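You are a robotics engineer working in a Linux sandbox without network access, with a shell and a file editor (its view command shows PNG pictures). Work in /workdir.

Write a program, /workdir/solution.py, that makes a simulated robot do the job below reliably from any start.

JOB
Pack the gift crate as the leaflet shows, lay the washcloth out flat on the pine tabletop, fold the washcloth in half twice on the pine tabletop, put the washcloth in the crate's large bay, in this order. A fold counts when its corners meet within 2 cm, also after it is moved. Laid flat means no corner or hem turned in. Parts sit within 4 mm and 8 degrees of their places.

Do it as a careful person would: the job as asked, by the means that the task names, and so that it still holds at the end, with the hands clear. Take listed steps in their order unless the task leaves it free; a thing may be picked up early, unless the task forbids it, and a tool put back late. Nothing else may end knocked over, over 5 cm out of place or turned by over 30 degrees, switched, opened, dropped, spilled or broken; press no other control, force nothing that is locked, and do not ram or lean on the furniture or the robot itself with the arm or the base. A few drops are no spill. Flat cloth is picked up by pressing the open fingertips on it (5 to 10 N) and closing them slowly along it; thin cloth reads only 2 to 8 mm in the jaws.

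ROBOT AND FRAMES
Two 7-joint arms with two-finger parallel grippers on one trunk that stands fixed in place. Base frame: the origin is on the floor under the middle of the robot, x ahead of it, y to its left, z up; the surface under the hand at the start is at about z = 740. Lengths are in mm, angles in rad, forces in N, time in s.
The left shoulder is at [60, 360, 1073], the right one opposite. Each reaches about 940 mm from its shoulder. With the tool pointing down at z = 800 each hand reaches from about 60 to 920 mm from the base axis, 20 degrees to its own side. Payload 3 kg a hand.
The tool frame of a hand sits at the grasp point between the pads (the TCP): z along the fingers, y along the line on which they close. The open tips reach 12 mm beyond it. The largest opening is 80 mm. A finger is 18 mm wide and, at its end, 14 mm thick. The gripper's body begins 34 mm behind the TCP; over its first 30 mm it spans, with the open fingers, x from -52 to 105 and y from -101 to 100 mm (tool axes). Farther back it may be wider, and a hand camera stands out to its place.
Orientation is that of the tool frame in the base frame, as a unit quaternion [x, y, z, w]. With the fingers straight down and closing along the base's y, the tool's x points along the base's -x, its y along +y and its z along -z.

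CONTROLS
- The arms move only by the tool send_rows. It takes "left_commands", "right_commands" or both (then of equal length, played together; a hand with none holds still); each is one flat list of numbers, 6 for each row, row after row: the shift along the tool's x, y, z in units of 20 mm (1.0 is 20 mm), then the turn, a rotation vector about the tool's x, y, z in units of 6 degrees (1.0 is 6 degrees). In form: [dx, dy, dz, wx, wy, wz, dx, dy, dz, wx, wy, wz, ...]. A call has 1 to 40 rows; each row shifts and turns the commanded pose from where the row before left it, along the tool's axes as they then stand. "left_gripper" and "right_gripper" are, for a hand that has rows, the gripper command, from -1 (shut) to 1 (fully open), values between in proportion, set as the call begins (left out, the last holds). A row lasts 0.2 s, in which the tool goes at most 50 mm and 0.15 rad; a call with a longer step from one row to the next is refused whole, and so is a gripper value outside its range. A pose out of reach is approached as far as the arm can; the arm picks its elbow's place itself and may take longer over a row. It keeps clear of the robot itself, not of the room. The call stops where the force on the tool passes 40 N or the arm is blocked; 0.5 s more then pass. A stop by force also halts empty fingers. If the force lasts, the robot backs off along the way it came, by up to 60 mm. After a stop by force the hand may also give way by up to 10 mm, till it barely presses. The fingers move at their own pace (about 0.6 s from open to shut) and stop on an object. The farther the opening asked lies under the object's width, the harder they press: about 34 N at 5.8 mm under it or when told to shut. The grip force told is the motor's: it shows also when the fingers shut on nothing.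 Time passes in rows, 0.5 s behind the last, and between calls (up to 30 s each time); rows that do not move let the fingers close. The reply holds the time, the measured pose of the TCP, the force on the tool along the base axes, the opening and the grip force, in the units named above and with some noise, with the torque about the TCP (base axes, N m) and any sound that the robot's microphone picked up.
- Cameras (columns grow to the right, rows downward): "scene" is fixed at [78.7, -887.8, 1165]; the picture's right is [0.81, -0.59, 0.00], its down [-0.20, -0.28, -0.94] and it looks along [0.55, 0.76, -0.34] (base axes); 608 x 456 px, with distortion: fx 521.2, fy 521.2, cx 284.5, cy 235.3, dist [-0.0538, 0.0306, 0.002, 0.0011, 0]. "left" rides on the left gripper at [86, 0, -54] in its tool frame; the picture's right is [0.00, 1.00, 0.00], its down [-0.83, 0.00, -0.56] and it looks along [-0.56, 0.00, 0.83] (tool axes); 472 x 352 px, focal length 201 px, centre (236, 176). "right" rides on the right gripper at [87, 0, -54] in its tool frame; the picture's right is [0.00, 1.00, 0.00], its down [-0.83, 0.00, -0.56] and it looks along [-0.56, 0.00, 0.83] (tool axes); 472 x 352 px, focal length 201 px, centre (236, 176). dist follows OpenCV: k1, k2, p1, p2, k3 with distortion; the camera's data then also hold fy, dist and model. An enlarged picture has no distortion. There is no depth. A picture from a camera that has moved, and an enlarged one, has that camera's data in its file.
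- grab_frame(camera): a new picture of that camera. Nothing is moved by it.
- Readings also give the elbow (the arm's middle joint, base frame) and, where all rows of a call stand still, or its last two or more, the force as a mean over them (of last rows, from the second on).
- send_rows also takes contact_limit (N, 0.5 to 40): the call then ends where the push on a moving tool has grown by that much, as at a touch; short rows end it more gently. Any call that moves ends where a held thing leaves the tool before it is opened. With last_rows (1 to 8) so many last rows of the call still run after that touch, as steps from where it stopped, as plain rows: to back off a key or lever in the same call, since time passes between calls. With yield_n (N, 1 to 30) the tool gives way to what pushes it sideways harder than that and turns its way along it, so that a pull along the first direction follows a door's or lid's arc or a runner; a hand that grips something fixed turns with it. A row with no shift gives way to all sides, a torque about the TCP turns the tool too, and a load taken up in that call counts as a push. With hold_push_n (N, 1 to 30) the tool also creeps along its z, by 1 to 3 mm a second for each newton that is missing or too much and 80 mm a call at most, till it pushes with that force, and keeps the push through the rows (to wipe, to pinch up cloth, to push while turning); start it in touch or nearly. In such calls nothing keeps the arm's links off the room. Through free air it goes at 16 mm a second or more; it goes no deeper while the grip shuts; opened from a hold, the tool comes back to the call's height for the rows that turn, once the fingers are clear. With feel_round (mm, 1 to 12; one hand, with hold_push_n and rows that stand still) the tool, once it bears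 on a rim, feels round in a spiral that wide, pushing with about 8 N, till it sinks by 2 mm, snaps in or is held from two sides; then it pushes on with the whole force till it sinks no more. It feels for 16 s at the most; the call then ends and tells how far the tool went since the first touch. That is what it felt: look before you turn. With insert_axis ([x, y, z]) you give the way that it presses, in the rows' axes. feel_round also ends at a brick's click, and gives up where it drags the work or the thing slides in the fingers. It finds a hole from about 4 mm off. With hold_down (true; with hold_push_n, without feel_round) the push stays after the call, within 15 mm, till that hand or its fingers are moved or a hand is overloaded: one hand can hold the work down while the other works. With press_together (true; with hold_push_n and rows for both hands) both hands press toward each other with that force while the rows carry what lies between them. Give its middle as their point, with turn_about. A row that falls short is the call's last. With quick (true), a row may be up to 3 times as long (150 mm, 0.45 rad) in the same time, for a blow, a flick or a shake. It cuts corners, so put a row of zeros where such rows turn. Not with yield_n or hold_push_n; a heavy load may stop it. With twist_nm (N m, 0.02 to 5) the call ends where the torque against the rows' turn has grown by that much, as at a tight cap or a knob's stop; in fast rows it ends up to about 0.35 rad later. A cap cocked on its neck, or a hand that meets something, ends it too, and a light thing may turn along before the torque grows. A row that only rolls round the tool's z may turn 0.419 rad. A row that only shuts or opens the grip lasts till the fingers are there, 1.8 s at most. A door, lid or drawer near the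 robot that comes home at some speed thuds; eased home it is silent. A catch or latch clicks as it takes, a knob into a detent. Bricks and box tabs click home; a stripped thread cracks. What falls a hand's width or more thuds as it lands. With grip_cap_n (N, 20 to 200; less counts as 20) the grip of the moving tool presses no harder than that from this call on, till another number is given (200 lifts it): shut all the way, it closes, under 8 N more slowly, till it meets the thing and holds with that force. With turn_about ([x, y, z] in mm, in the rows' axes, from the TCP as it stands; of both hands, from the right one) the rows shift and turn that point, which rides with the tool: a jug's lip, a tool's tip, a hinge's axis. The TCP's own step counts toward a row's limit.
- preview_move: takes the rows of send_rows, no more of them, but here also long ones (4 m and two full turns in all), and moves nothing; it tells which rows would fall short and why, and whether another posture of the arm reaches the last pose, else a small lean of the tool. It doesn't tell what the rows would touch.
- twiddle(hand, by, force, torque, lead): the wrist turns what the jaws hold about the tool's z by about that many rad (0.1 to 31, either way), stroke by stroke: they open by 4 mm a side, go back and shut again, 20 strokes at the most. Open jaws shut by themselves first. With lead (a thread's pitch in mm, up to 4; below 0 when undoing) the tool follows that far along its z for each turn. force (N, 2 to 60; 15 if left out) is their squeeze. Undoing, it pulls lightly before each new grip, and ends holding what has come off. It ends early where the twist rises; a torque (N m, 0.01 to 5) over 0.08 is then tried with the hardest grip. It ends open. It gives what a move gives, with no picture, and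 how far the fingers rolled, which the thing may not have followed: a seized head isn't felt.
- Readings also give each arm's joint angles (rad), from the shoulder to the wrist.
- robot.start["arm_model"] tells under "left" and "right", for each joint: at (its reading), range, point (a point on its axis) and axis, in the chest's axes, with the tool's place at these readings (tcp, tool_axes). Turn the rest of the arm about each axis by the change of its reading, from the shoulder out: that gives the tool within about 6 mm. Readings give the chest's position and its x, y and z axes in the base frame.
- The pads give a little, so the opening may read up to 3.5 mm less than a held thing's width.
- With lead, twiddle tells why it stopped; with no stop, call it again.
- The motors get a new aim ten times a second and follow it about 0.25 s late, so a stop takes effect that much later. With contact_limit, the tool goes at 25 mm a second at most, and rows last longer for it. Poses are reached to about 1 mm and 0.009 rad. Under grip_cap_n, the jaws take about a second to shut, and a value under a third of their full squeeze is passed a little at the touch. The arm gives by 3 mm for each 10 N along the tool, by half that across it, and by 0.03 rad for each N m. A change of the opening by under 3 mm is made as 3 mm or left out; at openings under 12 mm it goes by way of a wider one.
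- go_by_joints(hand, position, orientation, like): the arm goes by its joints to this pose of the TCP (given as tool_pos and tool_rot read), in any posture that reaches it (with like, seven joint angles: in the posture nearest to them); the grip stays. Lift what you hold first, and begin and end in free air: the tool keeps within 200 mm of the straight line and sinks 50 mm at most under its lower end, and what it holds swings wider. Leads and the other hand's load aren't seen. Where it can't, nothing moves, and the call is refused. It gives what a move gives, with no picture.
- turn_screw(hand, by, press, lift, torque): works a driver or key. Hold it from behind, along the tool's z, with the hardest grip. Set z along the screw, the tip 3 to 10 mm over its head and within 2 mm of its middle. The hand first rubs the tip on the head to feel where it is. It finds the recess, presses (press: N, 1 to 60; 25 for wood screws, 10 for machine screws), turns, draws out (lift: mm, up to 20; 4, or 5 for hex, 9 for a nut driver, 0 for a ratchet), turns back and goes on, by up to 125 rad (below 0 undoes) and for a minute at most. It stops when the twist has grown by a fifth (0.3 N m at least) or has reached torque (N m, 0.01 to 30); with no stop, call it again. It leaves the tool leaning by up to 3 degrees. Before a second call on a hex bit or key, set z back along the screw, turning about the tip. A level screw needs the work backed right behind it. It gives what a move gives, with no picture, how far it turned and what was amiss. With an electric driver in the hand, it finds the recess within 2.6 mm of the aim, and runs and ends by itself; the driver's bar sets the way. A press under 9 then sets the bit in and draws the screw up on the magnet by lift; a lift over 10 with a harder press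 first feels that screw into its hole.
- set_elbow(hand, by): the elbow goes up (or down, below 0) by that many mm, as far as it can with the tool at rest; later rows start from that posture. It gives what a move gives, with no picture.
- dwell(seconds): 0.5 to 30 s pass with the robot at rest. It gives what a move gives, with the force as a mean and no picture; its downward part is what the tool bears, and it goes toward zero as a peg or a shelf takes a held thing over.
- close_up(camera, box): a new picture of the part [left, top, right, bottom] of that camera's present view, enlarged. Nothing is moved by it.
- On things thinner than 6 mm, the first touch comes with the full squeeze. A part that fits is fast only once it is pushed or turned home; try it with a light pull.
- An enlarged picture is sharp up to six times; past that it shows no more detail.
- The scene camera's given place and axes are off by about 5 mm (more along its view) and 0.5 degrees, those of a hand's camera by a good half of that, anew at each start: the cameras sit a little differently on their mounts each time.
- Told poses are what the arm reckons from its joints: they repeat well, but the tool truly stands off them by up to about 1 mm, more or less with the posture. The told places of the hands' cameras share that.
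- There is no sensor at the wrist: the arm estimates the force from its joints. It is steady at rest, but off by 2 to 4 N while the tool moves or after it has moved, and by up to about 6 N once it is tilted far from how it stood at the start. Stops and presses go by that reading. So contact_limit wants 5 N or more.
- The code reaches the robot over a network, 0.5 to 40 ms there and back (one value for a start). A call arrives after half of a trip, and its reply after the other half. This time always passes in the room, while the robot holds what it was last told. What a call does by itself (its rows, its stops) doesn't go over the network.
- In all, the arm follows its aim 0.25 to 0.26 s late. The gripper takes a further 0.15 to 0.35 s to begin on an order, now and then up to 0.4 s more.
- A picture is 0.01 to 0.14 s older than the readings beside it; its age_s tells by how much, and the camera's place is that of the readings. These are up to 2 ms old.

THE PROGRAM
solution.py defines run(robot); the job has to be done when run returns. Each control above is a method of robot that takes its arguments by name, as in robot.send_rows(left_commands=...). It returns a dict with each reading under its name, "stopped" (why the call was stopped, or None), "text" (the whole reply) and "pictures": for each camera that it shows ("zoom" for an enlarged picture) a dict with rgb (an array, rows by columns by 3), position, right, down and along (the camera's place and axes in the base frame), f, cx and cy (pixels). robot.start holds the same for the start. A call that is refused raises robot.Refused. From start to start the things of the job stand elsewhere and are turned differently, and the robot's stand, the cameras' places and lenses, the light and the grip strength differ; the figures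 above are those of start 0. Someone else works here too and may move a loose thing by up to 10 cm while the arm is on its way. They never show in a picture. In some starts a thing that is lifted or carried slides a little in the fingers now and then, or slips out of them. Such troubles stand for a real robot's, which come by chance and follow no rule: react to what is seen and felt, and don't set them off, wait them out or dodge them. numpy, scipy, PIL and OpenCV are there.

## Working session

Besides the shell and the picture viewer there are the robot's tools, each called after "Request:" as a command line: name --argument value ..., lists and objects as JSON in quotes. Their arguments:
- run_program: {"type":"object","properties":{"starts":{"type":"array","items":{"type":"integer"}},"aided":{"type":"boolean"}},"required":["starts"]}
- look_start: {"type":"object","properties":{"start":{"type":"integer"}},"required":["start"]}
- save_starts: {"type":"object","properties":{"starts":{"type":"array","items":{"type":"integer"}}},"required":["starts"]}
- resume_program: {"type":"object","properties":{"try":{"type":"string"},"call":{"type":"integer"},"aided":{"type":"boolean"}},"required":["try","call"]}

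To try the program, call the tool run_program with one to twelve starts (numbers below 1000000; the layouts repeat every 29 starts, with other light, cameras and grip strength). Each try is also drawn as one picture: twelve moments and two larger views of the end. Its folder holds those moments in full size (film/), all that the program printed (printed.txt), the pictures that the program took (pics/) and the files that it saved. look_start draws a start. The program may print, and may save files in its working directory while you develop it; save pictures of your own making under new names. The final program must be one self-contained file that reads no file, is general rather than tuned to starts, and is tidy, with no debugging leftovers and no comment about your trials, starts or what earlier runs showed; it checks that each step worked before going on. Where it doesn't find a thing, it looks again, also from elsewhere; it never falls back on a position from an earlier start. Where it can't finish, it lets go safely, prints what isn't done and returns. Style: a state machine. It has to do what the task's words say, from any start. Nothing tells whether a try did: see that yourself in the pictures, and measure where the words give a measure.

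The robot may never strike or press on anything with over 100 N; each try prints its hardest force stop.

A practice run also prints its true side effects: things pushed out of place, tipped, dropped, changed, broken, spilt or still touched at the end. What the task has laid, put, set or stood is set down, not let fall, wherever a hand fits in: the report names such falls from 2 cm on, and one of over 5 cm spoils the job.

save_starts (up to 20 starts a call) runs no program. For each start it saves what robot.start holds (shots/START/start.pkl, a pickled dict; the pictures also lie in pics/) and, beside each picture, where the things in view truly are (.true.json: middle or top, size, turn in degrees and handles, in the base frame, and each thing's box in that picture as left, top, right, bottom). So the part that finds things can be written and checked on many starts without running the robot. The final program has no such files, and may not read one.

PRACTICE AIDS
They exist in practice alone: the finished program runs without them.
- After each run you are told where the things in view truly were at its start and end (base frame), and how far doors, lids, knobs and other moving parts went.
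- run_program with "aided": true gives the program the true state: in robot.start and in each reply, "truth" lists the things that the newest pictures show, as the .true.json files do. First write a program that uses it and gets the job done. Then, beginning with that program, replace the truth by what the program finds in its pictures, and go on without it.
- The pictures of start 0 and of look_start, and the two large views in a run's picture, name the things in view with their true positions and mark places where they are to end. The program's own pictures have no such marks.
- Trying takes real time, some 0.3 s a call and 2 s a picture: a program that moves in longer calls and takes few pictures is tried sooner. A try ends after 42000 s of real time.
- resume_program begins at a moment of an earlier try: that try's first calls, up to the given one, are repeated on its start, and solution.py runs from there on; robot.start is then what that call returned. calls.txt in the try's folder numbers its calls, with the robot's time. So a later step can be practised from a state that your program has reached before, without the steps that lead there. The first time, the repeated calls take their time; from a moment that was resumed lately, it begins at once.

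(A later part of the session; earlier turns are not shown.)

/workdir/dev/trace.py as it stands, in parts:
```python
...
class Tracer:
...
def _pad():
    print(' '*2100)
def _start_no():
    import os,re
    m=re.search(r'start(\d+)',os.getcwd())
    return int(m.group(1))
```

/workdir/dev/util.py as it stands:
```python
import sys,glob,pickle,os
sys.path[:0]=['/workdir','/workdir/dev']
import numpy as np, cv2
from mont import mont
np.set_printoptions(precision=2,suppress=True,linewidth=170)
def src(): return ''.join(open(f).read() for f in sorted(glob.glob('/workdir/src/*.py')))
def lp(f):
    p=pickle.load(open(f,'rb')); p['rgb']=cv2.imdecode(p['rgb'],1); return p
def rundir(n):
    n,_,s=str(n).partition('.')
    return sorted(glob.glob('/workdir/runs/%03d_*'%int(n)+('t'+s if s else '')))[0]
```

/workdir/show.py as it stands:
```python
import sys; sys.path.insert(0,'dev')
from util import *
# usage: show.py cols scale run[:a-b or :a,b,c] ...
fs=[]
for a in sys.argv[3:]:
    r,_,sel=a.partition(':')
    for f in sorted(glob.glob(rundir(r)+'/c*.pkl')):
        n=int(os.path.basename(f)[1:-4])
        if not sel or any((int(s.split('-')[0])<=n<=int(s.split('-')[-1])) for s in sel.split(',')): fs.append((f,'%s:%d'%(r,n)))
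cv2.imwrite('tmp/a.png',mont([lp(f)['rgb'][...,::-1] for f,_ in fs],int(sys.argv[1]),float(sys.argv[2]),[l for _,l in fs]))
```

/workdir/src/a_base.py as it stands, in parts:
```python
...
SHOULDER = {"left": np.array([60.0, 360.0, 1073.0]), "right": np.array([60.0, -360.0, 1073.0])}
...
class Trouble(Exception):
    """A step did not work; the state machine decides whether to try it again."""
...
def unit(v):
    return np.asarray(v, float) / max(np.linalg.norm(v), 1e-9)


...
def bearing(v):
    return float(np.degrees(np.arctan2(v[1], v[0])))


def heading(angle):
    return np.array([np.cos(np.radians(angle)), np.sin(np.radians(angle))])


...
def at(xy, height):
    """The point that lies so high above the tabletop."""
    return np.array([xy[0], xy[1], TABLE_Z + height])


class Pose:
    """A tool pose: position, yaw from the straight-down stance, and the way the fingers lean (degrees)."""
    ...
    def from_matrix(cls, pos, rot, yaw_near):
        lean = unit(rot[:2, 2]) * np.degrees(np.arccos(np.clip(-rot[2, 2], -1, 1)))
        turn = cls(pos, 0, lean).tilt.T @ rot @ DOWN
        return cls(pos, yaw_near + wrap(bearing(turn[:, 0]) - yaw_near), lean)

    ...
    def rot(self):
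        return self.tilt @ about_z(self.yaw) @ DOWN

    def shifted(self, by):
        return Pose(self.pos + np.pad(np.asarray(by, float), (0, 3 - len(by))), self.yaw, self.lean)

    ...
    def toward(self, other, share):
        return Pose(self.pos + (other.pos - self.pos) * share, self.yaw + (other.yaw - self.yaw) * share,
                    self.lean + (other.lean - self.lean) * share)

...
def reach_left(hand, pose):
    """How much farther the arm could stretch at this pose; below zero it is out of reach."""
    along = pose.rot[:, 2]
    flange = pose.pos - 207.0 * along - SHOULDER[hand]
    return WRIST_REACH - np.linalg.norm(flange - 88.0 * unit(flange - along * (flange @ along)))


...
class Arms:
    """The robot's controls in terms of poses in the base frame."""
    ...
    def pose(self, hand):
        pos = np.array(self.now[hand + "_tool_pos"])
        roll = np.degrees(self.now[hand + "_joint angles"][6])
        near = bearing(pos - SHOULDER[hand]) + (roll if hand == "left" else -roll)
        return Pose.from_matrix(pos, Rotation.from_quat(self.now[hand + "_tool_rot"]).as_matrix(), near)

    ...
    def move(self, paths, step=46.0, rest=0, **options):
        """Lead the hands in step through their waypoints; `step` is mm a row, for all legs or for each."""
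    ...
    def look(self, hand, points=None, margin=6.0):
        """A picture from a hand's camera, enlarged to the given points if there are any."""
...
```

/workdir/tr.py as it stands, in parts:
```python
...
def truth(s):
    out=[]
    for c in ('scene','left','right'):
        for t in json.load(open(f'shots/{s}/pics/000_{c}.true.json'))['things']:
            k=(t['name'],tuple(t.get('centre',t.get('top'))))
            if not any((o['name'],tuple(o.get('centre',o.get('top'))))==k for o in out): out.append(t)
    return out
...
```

```bash
cd /workdir && cat > dev/x5.py <<'E'
def must(s):
    if s: raise Trouble(s)
def run(robot):
    try: run_(robot)
    except Trouble as e: print('TROUBLE',e)
    finally: _pad()
def viewing(hand,target,yaw,distance,pitch=0.):
    out=unit((target-SHOULDER[hand])[:2])
    sight=np.array([86,0,-54])+distance*np.array([-np.sin(np.radians(19)),0,np.cos(np.radians(19))])
    for a in range(0,50,2):
        p=Pose(target,yaw,heading(yaw)*pitch+out*a); p=p.shifted(-p.rot@sight)
        if reach_left(hand,p)>8: break
    return p
def run_(robot):
    R=Tracer(robot); A=Arms(R)
    A.move({'left':Pose(at((480,330),320),0,(-14,0)),'right':Pose(at((620,-170),330),0,(-10,0))})
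    A.look('right'); A.look('left')
    c=np.array(R.truth['pine gift crate']['centre'][:2]); t=at(c+[95,0],32)
    box=[at(c+[a,b],36) for a in(20,166) for b in(-106,106)]
    out=bearing(t-SHOULDER['right'])
    for yaw,d,off in((-40,210,(0,0)),(40,200,(-30,-50)),(110,200,(0,0)),(180,190,(0,30)),(180,230,(-30,-70))):
        must(A.move({'right':viewing('right',t+np.r_[off,0],out+yaw,d)})); A.look('right',box)
    area=[at(c+[a,b],h) for a in(-225,185) for b in(-115,-375) for h in(0,50)]
    for yaw,off in((90,(60,0)),(90,(-60,0))):
        must(A.move({'right':viewing('right',at(c+[-20,-245]+off,20),yaw,340,-15)})); A.look('right',area)
    A.look('right')
    if _start_no()==1:
        for h,y,yaw,z in(('right',-360,0,30),('right',-360,90,30),('right',-360,180,30),('right',-250,90,30),('right',-360,90,200),('left',330,-90,20),('left',330,0,20),('left',330,-180,20),('left',330,90,20),('left',200,-90,20),('left',100,-90,20),('left',330,-90,150),('left',330,-90,300),('right',100,90,20)):
            a=A.pose(h); P=[a.toward(Pose(at((480,y),z),yaw),k/4) for k in(1,2,3,4)]+[Pose(at((x,y),z),yaw) for x in range(420,210,-10)]
            rows=[np.r_[p.rot.T@(q.pos-p.pos)/20,np.degrees(Rotation.from_matrix(p.rot.T@q.rot).as_rotvec())/6] for p,q in itertools.pairwise([a]+P)]
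            r=robot.preview_move(**{h+'_commands':[float(v) for v in np.ravel(rows)]})
            print(h,y,yaw,z,list(r.keys()),r['text'][:700])
E
cat src/a_base.py dev/trace.py dev/x5.py > solution.py
```

```text
(no output)
```

Request:
run_program --starts '[0,1,2,4,7,9,13,14,15,19,20,25]' --aided true

```text
start 0: the program ran to its end; ended at 17 s after 18 calls; force stops 0; side effects: none; picture: runs/010_start0/film.png
truly, at the start (base frame, mm): crate divider middle [552.0, -238.0, 771.0], turned -4.0 degrees; bubble bath bottle middle [559.0, -401.0, 782.0], turned -49.0 degrees; lip balm middle [371.0, -346.0, 769.0], turned 141.0 degrees; guest soap middle [638.0, -341.0, 760.0], turned -145.0 degrees; gift ball middle [451.0, -398.0, 765.0], turned 143.0 degrees; gift ball middle [539.0, -325.0, 765.0], turned 0.0 degrees; gift ball middle [400.0, -239.0, 765.0], turned -77.0 degrees; washcloth middle [616.0, 261.0, 759.0], its own corners [[591.0, 371.0, 743.0], [555.0, 265.0, 743.0], [688.0, 100.0, 743.0], [717.0, 313.0, 744.0]], 35% lying open; pine tabletop top [648.0, -10.0, 740.0], turned -90.0 degrees; crate's large bay top [492.0, -75.0, 745.0], turned -90.0 degrees; pine gift crate middle [556.0, -75.0, 760.0], turned -90.0 degrees; divider rest middle [552.0, -238.0, 749.0], turned -94.0 degrees; leaflet middle [832.0, -200.0, 873.0], turned -90.0 degrees; light switch rocker middle [934.0, -380.0, 1193.0], turned to 7.0 degrees (shut -7.0, open 7.0)
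truly, at the end (base frame, mm): crate divider middle [552.0, -238.0, 771.0], turned -4.0 degrees; bubble bath bottle middle [559.0, -401.0, 782.0], turned -49.0 degrees; lip balm middle [371.0, -346.0, 769.0], turned 141.0 degrees; guest soap middle [638.0, -341.0, 760.0], turned -145.0 degrees; gift ball middle [451.0, -398.0, 765.0], turned 143.0 degrees; gift ball middle [539.0, -325.0, 765.0], turned 0.0 degrees; gift ball middle [400.0, -239.0, 765.0], turned -77.0 degrees; washcloth middle [616.0, 261.0, 759.0], its own corners [[591.0, 371.0, 743.0], [555.0, 265.0, 743.0], [688.0, 100.0, 743.0], [717.0, 313.0, 744.0]], 35% lying open; pine tabletop top [648.0, -10.0, 740.0], turned -90.0 degrees; crate's large bay top [492.0, -75.0, 745.0], turned -90.0 degrees; divider rest middle [552.0, -238.0, 749.0], turned -94.0 degrees; pine gift crate middle [556.0, -75.0, 760.0], turned -90.0 degrees; leaflet middle [832.0, -200.0, 873.0], turned -90.0 degrees
truly, parts that move: light switch rocker turns from -7 (shut) to 7 (open) degrees: 7 at the start, 7 to 7 on the way, 7 at the end
1.0] g80.1 
  #13 close_up {'camera': 'right', 'box': [46, 0, 328, 172]}
  #14 t15.3 R[16] [595.9,-274.6,1025.2] y90.0 l[-0.1,-15.0] F[-2.0,0.3,0.9] g80.1 
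  #15 close_up {'camera': 'right', 'box': [115, 13, 446, 207]}
  #16 t16.5 R[3] [475.7,-274.2,1024.6] y90.0 l[0.0,-15.0] F[-1.0,0.0,0.5] g80.1 
  #17 close_up {'camera': 'right', 'box': [21, 12, 353, 207]}
  #18 grab_frame {'camera': 'right'}

start 1: the program ran to its end; ended at 17 s after 32 calls; force stops 0; side effects: none; picture: runs/010_start1/film.png
truly, at the start (base frame, mm): crate divider middle [414.0, -280.0, 771.0], turned -5.0 degrees; bubble bath bottle middle [516.0, -386.0, 782.0], turned 3.0 degrees; lip balm middle [576.0, -344.0, 769.0], turned 27.0 degrees; guest soap middle [610.0, -295.0, 760.0], turned -12.0 degrees; gift ball middle [362.0, -450.0, 765.0], turned -147.0 degrees; gift ball middle [578.0, -425.0, 765.0], turned -75.0 degrees; gift ball middle [360.0, -369.0, 765.0], turned -42.0 degrees; washcloth middle [561.0, 172.0, 758.0], its own corners [[558.0, 283.0, 743.0], [501.0, 186.0, 743.0], [591.0, 1.0, 743.0], [675.0, 207.0, 744.0]], 37% lying open; pine tabletop top [598.0, -60.0, 740.0], turned -90.0 degrees; crate's large bay top [442.0, -125.0, 745.0], turned -90.0 degrees; light switch rocker middle [884.0, -430.0, 1193.0], turned to 7.0 degrees (shut -7.0, open 7.0); leaflet middle [782.0, -250.0, 873.0], turned -90.0 degrees; divider rest middle [414.0, -280.0, 749.0], turned -95.0 degrees; pine gift crate middle [506.0, -125.0, 760.0], turned -90.0 degrees
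truly, at the end (base frame, mm): crate divider middle [414.0, -280.0, 771.0], turned -5.0 degrees; bubble bath bottle middle [516.0, -386.0, 782.0], turned 3.0 degrees; lip balm middle [576.0, -344.0, 769.0], turned 27.0 degrees; guest soap middle [610.0, -295.0, 760.0], turned -12.0 degrees; gift ball middle [362.0, -450.0, 765.0], turned -147.0 degrees; gift ball middle [578.0, -425.0, 765.0], turned -75.0 degrees; gift ball middle [360.0, -369.0, 765.0], turned -42.0 degrees; washcloth middle [561.0, 172.0, 758.0], its own corners [[558.0, 283.0, 743.0], [501.0, 186.0, 743.0], [591.0, 1.0, 743.0], [675.0, 207.0, 744.0]], 37% lying open; pine tabletop top [598.0, -60.0, 740.0], turned -90.0 degrees; crate's large bay top [442.0, -125.0, 745.0], turned -90.0 degrees; divider rest middle [414.0, -280.0, 749.0], turned -95.0 degrees; pine gift crate middle [506.0, -125.0, 760.0], turned -90.0 degrees; leaflet middle [782.0, -250.0, 873.0], turned -90.0 degrees
truly, parts that move: light switch rocker turns from -7 (shut) to 7 (open) degrees: 7 at the start, 7 to 7 on the way, 7 at the end
 'left hand would fall short', 'truth', 'pictures'] left hand would fall short: row 23, 24, 25 (row 23: the arm would meet the robot's body; short by 6.0 mm and 0.0 rad; no clear posture reaches the last pose from here; it does with the tool turned by [0.0, 0.262, 0.0] rad about the base axes)
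right 100 90 20 ['stopped', 'text', 'every row is in reach', 'truth', 'pictures'] every row is in reach

start 2: the program ran to its end; ended at 19 s after 18 calls; force stops 0; side effects: none; picture: runs/010_start2/film.png
truly, at the start (base frame, mm): crate divider middle [647.0, -170.0, 771.0], turned 1.0 degrees; bubble bath bottle middle [792.0, -260.0, 782.0], turned 146.0 degrees; lip balm middle [718.0, -333.0, 769.0], turned 89.0 degrees; guest soap middle [709.0, -268.0, 760.0], turned 25.0 degrees; gift ball middle [494.0, -235.0, 765.0], turned -117.0 degrees; gift ball middle [583.0, -364.0, 765.0], turned -78.0 degrees; gift ball middle [509.0, -315.0, 765.0], turned 4.0 degrees; washcloth middle [645.0, 304.0, 759.0], its own corners [[634.0, 399.0, 743.0], [580.0, 305.0, 743.0], [721.0, 145.0, 743.0], [745.0, 359.0, 746.0]], 37% lying open; pine tabletop top [748.0, 40.0, 740.0], turned -90.0 degrees; crate's large bay top [592.0, -25.0, 745.0], turned -90.0 degrees; divider rest middle [647.0, -170.0, 749.0], turned -89.0 degrees; pine gift crate middle [656.0, -25.0, 760.0], turned -90.0 degrees; leaflet middle [932.0, -150.0, 873.0], turned -90.0 degrees
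truly, at the end (base frame, mm): crate divider middle [647.0, -170.0, 771.0], turned 1.0 degrees; bubble bath bottle middle [792.0, -260.0, 782.0], turned 146.0 degrees; lip balm middle [718.0, -333.0, 769.0], turned 89.0 degrees; guest soap middle [709.0, -268.0, 760.0], turned 25.0 degrees; gift ball middle [494.0, -235.0, 765.0], turned -117.0 degrees; gift ball middle [583.0, -364.0, 765.0], turned -78.0 degrees; gift ball middle [509.0, -315.0, 765.0], turned 4.0 degrees; washcloth middle [645.0, 304.0, 759.0], its own corners [[634.0, 399.0, 743.0], [580.0, 305.0, 743.0], [721.0, 145.0, 743.0], [745.0, 359.0, 746.0]], 37% lying open; pine tabletop top [748.0, 40.0, 740.0], turned -90.0 degrees; crate's large bay top [592.0, -25.0, 745.0], turned -90.0 degrees; divider rest middle [647.0, -170.0, 749.0], turned -89.0 degrees; pine gift crate middle [656.0, -25.0, 760.0], turned -90.0 degrees; leaflet middle [932.0, -150.0, 873.0], turned -90.0 degrees
truly, parts that move: light switch rocker turns from -7 (shut) to 7 (open) degrees: 7 at the start, 7 to 7 on the way, 7 at the end
2] g80.1 
  #13 close_up {'camera': 'right', 'box': [46, 0, 331, 171]}
  #14 t17.4 R[16] [696.4,-224.9,1025.5] y89.8 l[0.3,-15.1] F[-1.7,2.1,-0.2] g80.1 
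  #15 close_up {'camera': 'right', 'box': [118, 12, 449, 207]}
  #16 t18.7 R[3] [575.4,-224.7,1025.9] y89.8 l[-0.2,-15.1] F[-0.9,1.7,-1.4] g80.1 
  #17 close_up {'camera': 'right', 'box': [22, 12, 352, 207]}
  #18 grab_frame {'camera': 'right'}

start 4: the program ran to its end; ended at 20 s after 18 calls; force stops 0; side effects: none; picture: runs/010_start4/film.png
truly, at the start (base frame, mm): crate divider middle [553.0, -228.0, 771.0], turned -1.0 degrees; bubble bath bottle middle [568.0, -406.0, 782.0], turned 153.0 degrees; lip balm middle [635.0, -381.0, 769.0], turned -91.0 degrees; guest soap middle [701.0, -270.0, 760.0], turned 30.0 degrees; gift ball middle [498.0, -303.0, 765.0], turned 121.0 degrees; gift ball middle [741.0, -337.0, 765.0], turned 0.0 degrees; gift ball middle [604.0, -318.0, 765.0], turned 65.0 degrees; washcloth middle [600.0, 254.0, 759.0], its own corners [[618.0, 344.0, 743.0], [537.0, 273.0, 743.0], [628.0, 81.0, 743.0], [710.0, 279.0, 744.0]], 37% lying open; pine tabletop top [698.0, -10.0, 740.0], turned -90.0 degrees; crate's large bay top [542.0, -75.0, 745.0], turned -90.0 degrees; pine gift crate middle [606.0, -75.0, 760.0], turned -90.0 degrees
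truly, at the end (base frame, mm): crate divider middle [553.0, -228.0, 771.0], turned -1.0 degrees; bubble bath bottle middle [568.0, -406.0, 782.0], turned 153.0 degrees; lip balm middle [635.0, -381.0, 769.0], turned -91.0 degrees; guest soap middle [701.0, -270.0, 760.0], turned 30.0 degrees; gift ball middle [498.0, -303.0, 765.0], turned 121.0 degrees; gift ball middle [741.0, -337.0, 765.0], turned 0.0 degrees; gift ball middle [604.0, -318.0, 765.0], turned 65.0 degrees; washcloth middle [600.0, 254.0, 759.0], its own corners [[618.0, 344.0, 743.0], [537.0, 273.0, 743.0], [628.0, 81.0, 743.0], [710.0, 279.0, 744.0]], 37% lying open; pine tabletop top [698.0, -10.0, 740.0], turned -90.0 degrees; crate's large bay top [542.0, -75.0, 745.0], turned -90.0 degrees; divider rest middle [553.0, -228.0, 749.0], turned -91.0 degrees; pine gift crate middle [606.0, -75.0, 760.0], turned -90.0 degrees; leaflet middle [882.0, -200.0, 873.0], turned -90.0 degrees
.1] g79.9 
  #13 close_up {'camera': 'right', 'box': [42, 0, 327, 172]}
  #14 t18.9 R[16] [645.6,-275.1,1024.0] y89.7 l[0.0,-15.2] F[0.5,0.8,-0.2] g79.9 
  #15 close_up {'camera': 'right', 'box': [115, 11, 447, 208]}
  #16 t20.2 R[3] [525.4,-274.9,1025.5] y90.3 l[-0.1,-14.8] F[-0.7,-0.7,0.4] g79.9 
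  #17 close_up {'camera': 'right', 'box': [21, 10, 353, 206]}
  #18 grab_frame {'camera': 'right'}

start 7: the program ran to its end; ended at 17 s after 18 calls; force stops 0; side effects: none; picture: runs/010_start7/film.png
truly, at the start (base frame, mm): crate divider middle [646.0, -138.0, 771.0], turned -11.0 degrees; bubble bath bottle middle [522.0, -307.0, 782.0], turned 178.0 degrees; lip balm middle [492.0, -204.0, 769.0], turned 136.0 degrees; guest soap middle [470.0, -142.0, 760.0], turned -84.0 degrees; gift ball middle [444.0, -311.0, 765.0], turned 55.0 degrees; gift ball middle [731.0, -242.0, 765.0], turned 9.0 degrees; gift ball middle [592.0, -257.0, 765.0], turned -121.0 degrees; washcloth middle [574.0, 333.0, 759.0], its own corners [[591.0, 427.0, 743.0], [513.0, 348.0, 743.0], [600.0, 157.0, 743.0], [680.0, 362.0, 744.0]], 37% lying open; pine tabletop top [698.0, 90.0, 740.0], turned -90.0 degrees; crate's large bay top [542.0, 25.0, 745.0], turned -90.0 degrees; divider rest middle [646.0, -138.0, 749.0], turned -101.0 degrees; pine gift crate middle [606.0, 25.0, 760.0], turned -90.0 degrees; leaflet middle [882.0, -100.0, 873.0], turned -90.0 degrees; light switch rocker middle [984.0, -280.0, 1193.0], turned to 7.0 degrees (shut -7.0, open 7.0)
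truly, at the end (base frame, mm): crate divider middle [646.0, -138.0, 771.0], turned -11.0 degrees; bubble bath bottle middle [522.0, -307.0, 782.0], turned 178.0 degrees; lip balm middle [492.0, -204.0, 769.0], turned 136.0 degrees; guest soap middle [470.0, -142.0, 760.0], turned -84.0 degrees; gift ball middle [444.0, -311.0, 765.0], turned 55.0 degrees; gift ball middle [731.0, -242.0, 765.0], turned 9.0 degrees; gift ball middle [592.0, -257.0, 765.0], turned -121.0 degrees; washcloth middle [574.0, 333.0, 759.0], its own corners [[591.0, 427.0, 743.0], [513.0, 348.0, 743.0], [600.0, 157.0, 743.0], [680.0, 362.0, 744.0]], 37% lying open; pine tabletop top [698.0, 90.0, 740.0], turned -90.0 degrees; crate's large bay top [542.0, 25.0, 745.0], turned -90.0 degrees; divider rest middle [646.0, -138.0, 749.0], turned -101.0 degrees; pine gift crate middle [606.0, 25.0, 760.0], turned -90.0 degrees; leaflet middle [882.0, -100.0, 873.0], turned -90.0 degrees
truly, parts that move: light switch rocker turns from -7 (shut) to 7 (open) degrees: 7 at the start, 7 to 7 on the way, 7 at the end
8,0.5] g80.0 
  #13 close_up {'camera': 'right', 'box': [46, 0, 334, 172]}
  #14 t16.0 R[17] [646.4,-175.2,1024.9] y90.2 l[0.0,-15.1] F[1.1,0.5,-0.2] g80.0 
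  #15 close_up {'camera': 'right', 'box': [117, 11, 449, 207]}
  #16 t17.2 R[3] [525.7,-174.7,1024.7] y90.2 l[0.1,-15.0] F[2.4,1.5,0.5] g80.0 
  #17 close_up {'camera': 'right', 'box': [24, 10, 355, 206]}
  #18 grab_frame {'camera': 'right'}

start 9: the program ran to its end; ended at 17 s after 18 calls; force stops 0; side effects: none; picture: runs/010_start9/film.png
truly, at the start (base frame, mm): crate divider middle [622.0, -170.0, 771.0], turned 0.0 degrees; bubble bath bottle middle [630.0, -267.0, 782.0], turned -10.0 degrees; lip balm middle [794.0, -243.0, 769.0], turned -160.0 degrees; guest soap middle [676.0, -326.0, 760.0], turned 4.0 degrees; gift ball middle [519.0, -344.0, 765.0], turned -90.0 degrees; gift ball middle [717.0, -262.0, 765.0], turned -46.0 degrees; gift ball middle [535.0, -274.0, 765.0], turned 160.0 degrees; washcloth middle [608.0, 291.0, 759.0], its own corners [[622.0, 378.0, 743.0], [547.0, 304.0, 743.0], [641.0, 116.0, 743.0], [710.0, 320.0, 744.0]], 37% lying open; pine tabletop top [748.0, 40.0, 740.0], turned -90.0 degrees; crate's large bay top [592.0, -25.0, 745.0], turned -90.0 degrees; divider rest middle [622.0, -170.0, 749.0], turned -90.0 degrees; pine gift crate middle [656.0, -25.0, 760.0], turned -90.0 degrees
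truly, at the end (base frame, mm): crate divider middle [622.0, -170.0, 771.0], turned 0.0 degrees; bubble bath bottle middle [630.0, -267.0, 782.0], turned -10.0 degrees; lip balm middle [794.0, -243.0, 769.0], turned -160.0 degrees; guest soap middle [676.0, -326.0, 760.0], turned 4.0 degrees; gift ball middle [519.0, -344.0, 765.0], turned -90.0 degrees; gift ball middle [717.0, -262.0, 765.0], turned -46.0 degrees; gift ball middle [535.0, -274.0, 765.0], turned 160.0 degrees; washcloth middle [608.0, 291.0, 759.0], its own corners [[622.0, 378.0, 743.0], [547.0, 304.0, 743.0], [641.0, 116.0, 743.0], [710.0, 320.0, 744.0]], 37% lying open; pine tabletop top [748.0, 40.0, 740.0], turned -90.0 degrees; crate's large bay top [592.0, -25.0, 745.0], turned -90.0 degrees; divider rest middle [622.0, -170.0, 749.0], turned -90.0 degrees; pine gift crate middle [656.0, -25.0, 760.0], turned -90.0 degrees; leaflet middle [936.0, -158.0, 873.0], turned -90.0 degrees
truly, parts that move: light switch rocker turns from -7 (shut) to 7 (open) degrees: 7 at the start, 7 to 7 on the way, 7 at the end
0.4] g80.0 
  #13 close_up {'camera': 'right', 'box': [44, 0, 327, 171]}
  #14 t15.3 R[16] [696.4,-224.5,1025.1] y89.9 l[0.2,-14.8] F[0.3,-0.8,-0.4] g80.0 
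  #15 close_up {'camera': 'right', 'box': [116, 9, 450, 205]}
  #16 t17.1 R[3] [576.7,-224.9,1024.9] y90.2 l[-0.5,-15.1] F[0.5,-0.5,1.2] g80.0 
  #17 close_up {'camera': 'right', 'box': [19, 10, 352, 207]}
  #18 grab_frame {'camera': 'right'}

start 13: the program ran to its end; ended at 20 s after 18 calls; force stops 0; side effects: none; picture: runs/010_start13/film.png
truly, at the start (base frame, mm): crate divider middle [709.0, -216.0, 771.0], turned 1.0 degrees; bubble bath bottle middle [548.0, -234.0, 782.0], turned 6.0 degrees; lip balm middle [466.0, -395.0, 769.0], turned -38.0 degrees; guest soap middle [538.0, -307.0, 760.0], turned -90.0 degrees; gift ball middle [523.0, -393.0, 765.0], turned -84.0 degrees; gift ball middle [758.0, -309.0, 765.0], turned 123.0 degrees; gift ball middle [475.0, -242.0, 765.0], turned -166.0 degrees; washcloth middle [716.0, 263.0, 760.0], its own corners [[741.0, 347.0, 743.0], [656.0, 281.0, 744.0], [731.0, 89.0, 743.0], [823.0, 279.0, 743.0]], 36% lying open; pine tabletop top [748.0, -10.0, 740.0], turned -90.0 degrees; crate's large bay top [592.0, -75.0, 745.0], turned -90.0 degrees; pine gift crate middle [656.0, -75.0, 760.0], turned -90.0 degrees; divider rest middle [709.0, -216.0, 749.0], turned -89.0 degrees
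truly, at the end (base frame, mm): crate divider middle [709.0, -216.0, 771.0], turned 1.0 degrees; bubble bath bottle middle [548.0, -234.0, 782.0], turned 6.0 degrees; lip balm middle [466.0, -395.0, 769.0], turned -38.0 degrees; guest soap middle [538.0, -307.0, 760.0], turned -90.0 degrees; gift ball middle [523.0, -393.0, 765.0], turned -84.0 degrees; gift ball middle [758.0, -309.0, 765.0], turned 123.0 degrees; gift ball middle [475.0, -242.0, 765.0], turned -166.0 degrees; washcloth middle [716.0, 263.0, 760.0], its own corners [[741.0, 347.0, 743.0], [656.0, 281.0, 744.0], [731.0, 89.0, 743.0], [823.0, 279.0, 743.0]], 36% lying open; pine tabletop top [748.0, -10.0, 740.0], turned -90.0 degrees; crate's large bay top [592.0, -75.0, 745.0], turned -90.0 degrees; divider rest middle [709.0, -216.0, 749.0], turned -89.0 degrees; pine gift crate middle [656.0, -75.0, 760.0], turned -90.0 degrees; leaflet middle [932.0, -200.0, 873.0], turned -90.0 degrees
truly, parts that move: light switch rocker turns from -7 (shut) to 7 (open) degrees: 7 at the start, 7 to 7 on the way, 7 at the end
,1.1] g80.1 
  #13 close_up {'camera': 'right', 'box': [37, 0, 325, 171]}
  #14 t17.9 R[16] [696.2,-275.4,1024.4] y89.8 l[0.2,-15.0] F[0.8,2.1,-1.4] g80.1 
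  #15 close_up {'camera': 'right', 'box': [116, 11, 449, 207]}
  #16 t19.8 R[3] [575.9,-276.0,1024.5] y90.2 l[-0.1,-15.0] F[2.2,1.1,0.6] g80.1 
  #17 close_up {'camera': 'right', 'box': [21, 11, 353, 207]}
  #18 grab_frame {'camera': 'right'}

start 14: the program ran to its end; ended at 21 s after 18 calls; force stops 0; side effects: none; picture: runs/010_start14/film.png
truly, at the start (base frame, mm): crate divider middle [693.0, -186.0, 771.0], turned 0.0 degrees; bubble bath bottle middle [716.0, -275.0, 782.0], turned 66.0 degrees; lip balm middle [571.0, -158.0, 769.0], turned 84.0 degrees; guest soap middle [849.0, -340.0, 760.0], turned 101.0 degrees; gift ball middle [638.0, -289.0, 765.0], turned -86.0 degrees; gift ball middle [827.0, -249.0, 765.0], turned 129.0 degrees; gift ball middle [559.0, -255.0, 765.0], turned -77.0 degrees; washcloth middle [726.0, 301.0, 759.0], its own corners [[738.0, 395.0, 743.0], [663.0, 314.0, 743.0], [757.0, 129.0, 743.0], [835.0, 338.0, 744.0]], 38% lying open; pine tabletop top [798.0, 40.0, 740.0], turned -90.0 degrees; crate's large bay top [642.0, -25.0, 745.0], turned -90.0 degrees
truly, at the end (base frame, mm): crate divider middle [693.0, -186.0, 771.0], turned 0.0 degrees; bubble bath bottle middle [716.0, -275.0, 782.0], turned 66.0 degrees; lip balm middle [571.0, -158.0, 769.0], turned 84.0 degrees; guest soap middle [849.0, -340.0, 760.0], turned 101.0 degrees; gift ball middle [638.0, -289.0, 765.0], turned -86.0 degrees; gift ball middle [827.0, -249.0, 765.0], turned 129.0 degrees; gift ball middle [559.0, -255.0, 765.0], turned -77.0 degrees; washcloth middle [726.0, 301.0, 759.0], its own corners [[738.0, 395.0, 743.0], [663.0, 314.0, 743.0], [757.0, 129.0, 743.0], [835.0, 338.0, 744.0]], 38%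 lying open; crate's large bay top [642.0, -25.0, 745.0], turned -90.0 degrees; divider rest middle [693.0, -186.0, 749.0], turned -90.0 degrees; pine gift crate middle [706.0, -25.0, 760.0], turned -90.0 degrees; leaflet middle [982.0, -150.0, 873.0], turned -90.0 degrees
truly, parts that move: light switch rocker turns from -7 (shut) to 7 (open) degrees: 7 at the start, 7 to 7 on the way, 7 at the end
-0.3] g80.0 
  #13 close_up {'camera': 'right', 'box': [43, 0, 327, 171]}
  #14 t19.4 R[16] [746.0,-224.9,1025.4] y89.9 l[0.3,-15.3] F[-0.8,0.5,0.2] g80.0 
  #15 close_up {'camera': 'right', 'box': [118, 12, 448, 207]}
  #16 t20.7 R[3] [626.0,-224.5,1025.9] y90.2 l[0.1,-15.2] F[0.1,-0.3,0.1] g80.0 
  #17 close_up {'camera': 'right', 'box': [24, 11, 354, 206]}
  #18 grab_frame {'camera': 'right'}

start 15: the program ran to its end; ended at 18 s after 18 calls; force stops 0; side effects: none; picture: runs/010_start15/film.png
truly, at the start (base frame, mm): crate divider middle [701.0, -72.0, 771.0], turned -6.0 degrees; bubble bath bottle middle [739.0, -204.0, 782.0], turned 50.0 degrees; lip balm middle [652.0, -136.0, 769.0], turned -178.0 degrees; guest soap middle [831.0, -220.0, 760.0], turned 45.0 degrees; gift ball middle [540.0, -236.0, 765.0], turned -83.0 degrees; gift ball middle [660.0, -220.0, 765.0], turned -6.0 degrees; gift ball middle [823.0, -139.0, 765.0], turned -85.0 degrees; washcloth middle [686.0, 403.0, 759.0], its own corners [[700.0, 491.0, 743.0], [626.0, 417.0, 743.0], [715.0, 228.0, 743.0], [791.0, 433.0, 744.0]], 37% lying open; pine tabletop top [798.0, 140.0, 740.0], turned -90.0 degrees; crate's large bay top [641.0, 75.0, 745.0], turned -90.0 degrees; divider rest middle [701.0, -72.0, 749.0], turned -96.0 degrees; pine gift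 crate middle [706.0, 75.0, 760.0], turned -90.0 degrees; leaflet middle [982.0, -50.0, 873.0], turned -90.0 degrees
truly, at the end (base frame, mm): crate divider middle [701.0, -72.0, 771.0], turned -6.0 degrees; bubble bath bottle middle [739.0, -204.0, 782.0], turned 50.0 degrees; lip balm middle [652.0, -136.0, 769.0], turned -178.0 degrees; guest soap middle [831.0, -220.0, 760.0], turned 45.0 degrees; gift ball middle [540.0, -236.0, 765.0], turned -83.0 degrees; gift ball middle [660.0, -220.0, 765.0], turned -6.0 degrees; gift ball middle [823.0, -139.0, 765.0], turned -85.0 degrees; washcloth middle [686.0, 403.0, 759.0], its own corners [[700.0, 491.0, 743.0], [626.0, 417.0, 743.0], [715.0, 228.0, 743.0], [791.0, 433.0, 744.0]], 37% lying open; pine tabletop top [798.0, 140.0, 740.0], turned -90.0 degrees; crate's large bay top [641.0, 75.0, 745.0], turned -90.0 degrees; divider rest middle [701.0, -72.0, 749.0], turned -96.0 degrees; pine gift crate middle [706.0, 75.0, 760.0], turned -90.0 degrees; leaflet middle [982.0, -50.0, 873.0], turned -90.0 degrees
truly, parts that move: light switch rocker turns from -7 (shut) to 7 (open) degrees: 7 at the start, 7 to 7 on the way, 7 at the end
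6,-0.3] g79.9 
  #13 close_up {'camera': 'right', 'box': [44, 0, 331, 171]}
  #14 t16.0 R[17] [744.7,-124.4,1024.2] y89.7 l[0.3,-15.0] F[0.0,-1.2,0.5] g79.9 
  #15 close_up {'camera': 'right', 'box': [115, 9, 450, 206]}
  #16 t17.9 R[3] [626.5,-124.3,1025.4] y90.1 l[0.0,-14.8] F[0.9,-2.2,0.4] g79.9 
  #17 close_up {'camera': 'right', 'box': [22, 8, 355, 205]}
  #18 grab_frame {'camera': 'right'}

start 19: the program ran to its end; ended at 18 s after 18 calls; force stops 0; side effects: none; picture: runs/010_start19/film.png
truly, at the start (base frame, mm): crate divider middle [555.0, -279.0, 771.0], turned 2.0 degrees; bubble bath bottle middle [670.0, -378.0, 782.0], turned -34.0 degrees; lip balm middle [590.0, -462.0, 769.0], turned -118.0 degrees; guest soap middle [591.0, -394.0, 760.0], turned -118.0 degrees; gift ball middle [406.0, -326.0, 765.0], turned -111.0 degrees; gift ball middle [513.0, -360.0, 765.0], turned -90.0 degrees; gift ball middle [427.0, -423.0, 765.0], turned 38.0 degrees; washcloth middle [569.0, 198.0, 759.0], its own corners [[593.0, 291.0, 743.0], [508.0, 222.0, 743.0], [576.0, 22.0, 743.0], [677.0, 213.0, 743.0]], 37% lying open; pine tabletop top [648.0, -60.0, 740.0], turned -90.0 degrees; crate's large bay top [492.0, -125.0, 745.0], turned -90.0 degrees; divider rest middle [555.0, -279.0, 749.0], turned -88.0 degrees; pine gift crate middle [556.0, -125.0, 760.0], turned -90.0 degrees; leaflet middle [832.0, -250.0, 873.0], turned -90.0 degrees; light switch rocker middle [934.0, -430.0, 1193.0], turned to 7.0 degrees (shut -7.0, open 7.0)
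truly, at the end (base frame, mm): crate divider middle [555.0, -279.0, 771.0], turned 2.0 degrees; bubble bath bottle middle [670.0, -378.0, 782.0], turned -34.0 degrees; lip balm middle [590.0, -462.0, 769.0], turned -118.0 degrees; guest soap middle [591.0, -394.0, 760.0], turned -118.0 degrees; gift ball middle [406.0, -326.0, 765.0], turned -111.0 degrees; gift ball middle [513.0, -360.0, 765.0], turned -90.0 degrees; gift ball middle [427.0, -423.0, 765.0], turned 38.0 degrees; washcloth middle [569.0, 198.0, 759.0], its own corners [[593.0, 291.0, 743.0], [508.0, 222.0, 743.0], [576.0, 22.0, 743.0], [677.0, 213.0, 743.0]], 37% lying open; pine tabletop top [648.0, -60.0, 740.0], turned -90.0 degrees; crate's large bay top [492.0, -125.0, 745.0], turned -90.0 degrees; divider rest middle [555.0, -279.0, 749.0], turned -88.0 degrees; pine gift crate middle [556.0, -125.0, 760.0], turned -90.0 degrees; leaflet middle [832.0, -250.0, 873.0], turned -90.0 degrees
truly, parts that move: light switch rocker turns from -7 (shut) to 7 (open) degrees: 7 at the start, 7 to 7 on the way, 7 at the end
-0.3] g80.0 
  #13 close_up {'camera': 'right', 'box': [33, 0, 322, 171]}
  #14 t17.1 R[16] [596.7,-324.9,1025.0] y89.8 l[-0.0,-15.1] F[0.3,0.4,0.6] g80.0 
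  #15 close_up {'camera': 'right', 'box': [116, 12, 447, 207]}
  #16 t18.2 R[3] [475.3,-325.3,1024.0] y89.9 l[0.1,-15.0] F[1.4,0.4,-0.1] g80.0 
  #17 close_up {'camera': 'right', 'box': [22, 12, 354, 207]}
  #18 grab_frame {'camera': 'right'}

start 20: the program ran to its end; ended at 18 s after 18 calls; force stops 0; side effects: none; picture: runs/010_start20/film.png
truly, at the start (base frame, mm): crate divider middle [663.0, -287.0, 771.0], turned -6.0 degrees; bubble bath bottle middle [560.0, -464.0, 782.0], turned -176.0 degrees; lip balm middle [799.0, -423.0, 769.0], turned -144.0 degrees; guest soap middle [756.0, -442.0, 760.0], turned 94.0 degrees; gift ball middle [496.0, -437.0, 765.0], turned -81.0 degrees; gift ball middle [693.0, -361.0, 765.0], turned 157.0 degrees; gift ball middle [592.0, -367.0, 765.0], turned -123.0 degrees; washcloth middle [627.0, 188.0, 759.0], its own corners [[599.0, 282.0, 743.0], [563.0, 175.0, 743.0], [728.0, 41.0, 743.0], [714.0, 265.0, 744.0]], 38% lying open; pine tabletop top [748.0, -60.0, 740.0], turned -90.0 degrees; crate's large bay top [592.0, -125.0, 745.0], turned -90.0 degrees; divider rest middle [663.0, -287.0, 749.0], turned -96.0 degrees; pine gift crate middle [656.0, -125.0, 760.0], turned -90.0 degrees
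truly, at the end (base frame, mm): crate divider middle [663.0, -287.0, 771.0], turned -6.0 degrees; bubble bath bottle middle [560.0, -464.0, 782.0], turned -176.0 degrees; lip balm middle [799.0, -423.0, 769.0], turned -144.0 degrees; guest soap middle [756.0, -442.0, 760.0], turned 94.0 degrees; gift ball middle [496.0, -437.0, 765.0], turned -81.0 degrees; gift ball middle [693.0, -361.0, 765.0], turned 157.0 degrees; gift ball middle [592.0, -367.0, 765.0], turned -123.0 degrees; washcloth middle [627.0, 188.0, 759.0], its own corners [[599.0, 282.0, 743.0], [563.0, 175.0, 743.0], [728.0, 41.0, 743.0], [714.0, 265.0, 744.0]], 38% lying open; pine tabletop top [748.0, -60.0, 740.0], turned -90.0 degrees; crate's large bay top [592.0, -125.0, 745.0], turned -90.0 degrees; divider rest middle [663.0, -287.0, 749.0], turned -96.0 degrees; pine gift crate middle [656.0, -125.0, 760.0], turned -90.0 degrees; leaflet middle [932.0, -250.0, 873.0], turned -90.0 degrees
truly, parts that move: light switch rocker turns from -7 (shut) to 7 (open) degrees: 7 at the start, 7 to 7 on the way, 7 at the end
4] g80.0 
  #13 close_up {'camera': 'right', 'box': [28, 0, 320, 170]}
  #14 t15.7 R[15] [696.2,-323.8,1024.2] y90.0 l[0.1,-15.0] F[-2.1,-0.5,-1.1] g80.0 
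  #15 close_up {'camera': 'right', 'box': [117, 10, 450, 206]}
  #16 t17.6 R[3] [577.1,-324.2,1024.7] y90.0 l[0.1,-14.9] F[-1.9,-0.5,1.0] g80.0 
  #17 close_up {'camera': 'right', 'box': [25, 10, 356, 206]}
  #18 grab_frame {'camera': 'right'}

start 25: the program ran to its end; ended at 18 s after 18 calls; force stops 0; side effects: none; picture: runs/010_start25/film.png
truly, at the start (base frame, mm): crate divider middle [707.0, -83.0, 771.0], turned 7.0 degrees; bubble bath bottle middle [780.0, -170.0, 782.0], turned 39.0 degrees; lip balm middle [724.0, -251.0, 769.0], turned -149.0 degrees; guest soap middle [528.0, -244.0, 760.0], turned -17.0 degrees; gift ball middle [632.0, -190.0, 765.0], turned 36.0 degrees; gift ball middle [714.0, -165.0, 765.0], turned -172.0 degrees; gift ball middle [522.0, -101.0, 765.0], turned 149.0 degrees; washcloth middle [696.0, 398.0, 757.0], its own corners [[725.0, 491.0, 743.0], [634.0, 425.0, 743.0], [693.0, 222.0, 743.0], [820.0, 410.0, 743.0]], 41% lying open; pine tabletop top [798.0, 140.0, 740.0], turned -90.0 degrees; crate's large bay top [641.0, 75.0, 745.0], turned -90.0 degrees; divider rest middle [707.0, -83.0, 749.0], turned -83.0 degrees; pine gift crate middle [706.0, 75.0, 760.0], turned -90.0 degrees
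truly, at the end (base frame, mm): crate divider middle [707.0, -83.0, 771.0], turned 7.0 degrees; bubble bath bottle middle [780.0, -170.0, 782.0], turned 39.0 degrees; lip balm middle [724.0, -251.0, 769.0], turned -149.0 degrees; guest soap middle [528.0, -244.0, 760.0], turned -17.0 degrees; gift ball middle [632.0, -190.0, 765.0], turned 36.0 degrees; gift ball middle [714.0, -165.0, 765.0], turned -172.0 degrees; gift ball middle [522.0, -101.0, 765.0], turned 149.0 degrees; washcloth middle [696.0, 398.0, 757.0], its own corners [[725.0, 491.0, 743.0], [634.0, 425.0, 743.0], [693.0, 222.0, 743.0], [820.0, 410.0, 743.0]], 41% lying open; pine tabletop top [798.0, 140.0, 740.0], turned -90.0 degrees; crate's large bay top [641.0, 75.0, 745.0], turned -90.0 degrees; divider rest middle [707.0, -83.0, 749.0], turned -83.0 degrees; pine gift crate middle [706.0, 75.0, 760.0], turned -90.0 degrees; leaflet middle [982.0, -50.0, 873.0], turned -90.0 degrees
truly, parts that move: light switch rocker turns from -7 (shut) to 7 (open) degrees: 7 at the start, 7 to 7 on the way, 7 at the end
.5] g80.0 
  #13 close_up {'camera': 'right', 'box': [49, 0, 333, 173]}
  #14 t16.0 R[17] [747.0,-123.7,1024.4] y90.0 l[-0.2,-15.1] F[-0.8,-0.4,0.2] g80.0 
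  #15 close_up {'camera': 'right', 'box': [117, 11, 448, 207]}
  #16 t17.9 R[3] [626.6,-124.4,1024.6] y90.2 l[0.2,-15.1] F[0.1,-0.7,1.3] g80.0 
  #17 close_up {'camera': 'right', 'box': [25, 12, 356, 207]}
  #18 grab_frame {'camera': 'right'}
```

```bash
cd /workdir; grep -E "^(left|right) " runs/010_start1/printed.txt | sed -E "s/\['stopped.*pictures'\]//" | cut -c1-200; grep -h -E "TXT|TROUBLE" runs/010_*/printed.txt | head; python3 show.py 6 0.7 10.{0,1,2,4,7,9,13,14,15,19,20,25}:2,11,15
```

```text
right -360 0 30  right hand would fall short: row 21, 22, 23, 24, 25 (row 21: the arm would meet the robot's body; short by 8.0 mm and 0.0 rad; no clear posture reaches the last pose from here; it doe
right -360 90 30  right hand would fall short: row 21, 22, 23, 24, 25 (row 21: the arm would meet the robot's body; short by 4.0 mm and 0.0 rad; no clear posture reaches the last pose from here; it do
right -360 180 30  every row is in reach
right -250 90 30  every row is in reach
right -360 90 200  right hand would fall short: row 17, 18, 19, 20, 21, 22, 23, 24, 25 (row 17: joint 2, 4 at its end (1 is at the shoulder); short by 3.0 mm and 0.0 rad; no clear posture reaches the 
left 330 -90 20  left hand would fall short: row 22, 23, 24, 25 (row 22: the arm would meet the robot's body; short by 11.0 mm and 0.0 rad; no clear posture reaches the last pose from here; it does wi
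left 330 0 20  left hand would fall short: row 21, 22, 23, 24, 25 (row 21: joint 4, 6 at its end (1 is at the shoulder); short by 10.0 mm and 0.0 rad; no clear posture reaches the last pose from here;
left 330 -180 20  every row is in reach
left 330 90 20  left hand would fall short: row 21, 22, 23, 24, 25 (row 21: joint 4, 6 at its end (1 is at the shoulder); short by 10.0 mm and 0.0 rad; no clear posture reaches the last pose from here
left 200 -90 20  every row is in reach
left 100 -90 20  every row is in reach
left 330 -90 150  left hand would fall short: row 16, 17, 18, 19, 20, 21, 22, 23, 24, 25 (row 16: joint 4 at its end (1 is at the shoulder); short by 8.0 mm and 0.0 rad; no clear posture reaches the l
left 330 -90 300  left hand would fall short: row 23, 24, 25 (row 23: the arm would meet the robot's body; short by 6.0 mm and 0.0 rad; no clear posture reaches the last pose from here; it does with t
right 100 90 20  every row is in reach
```

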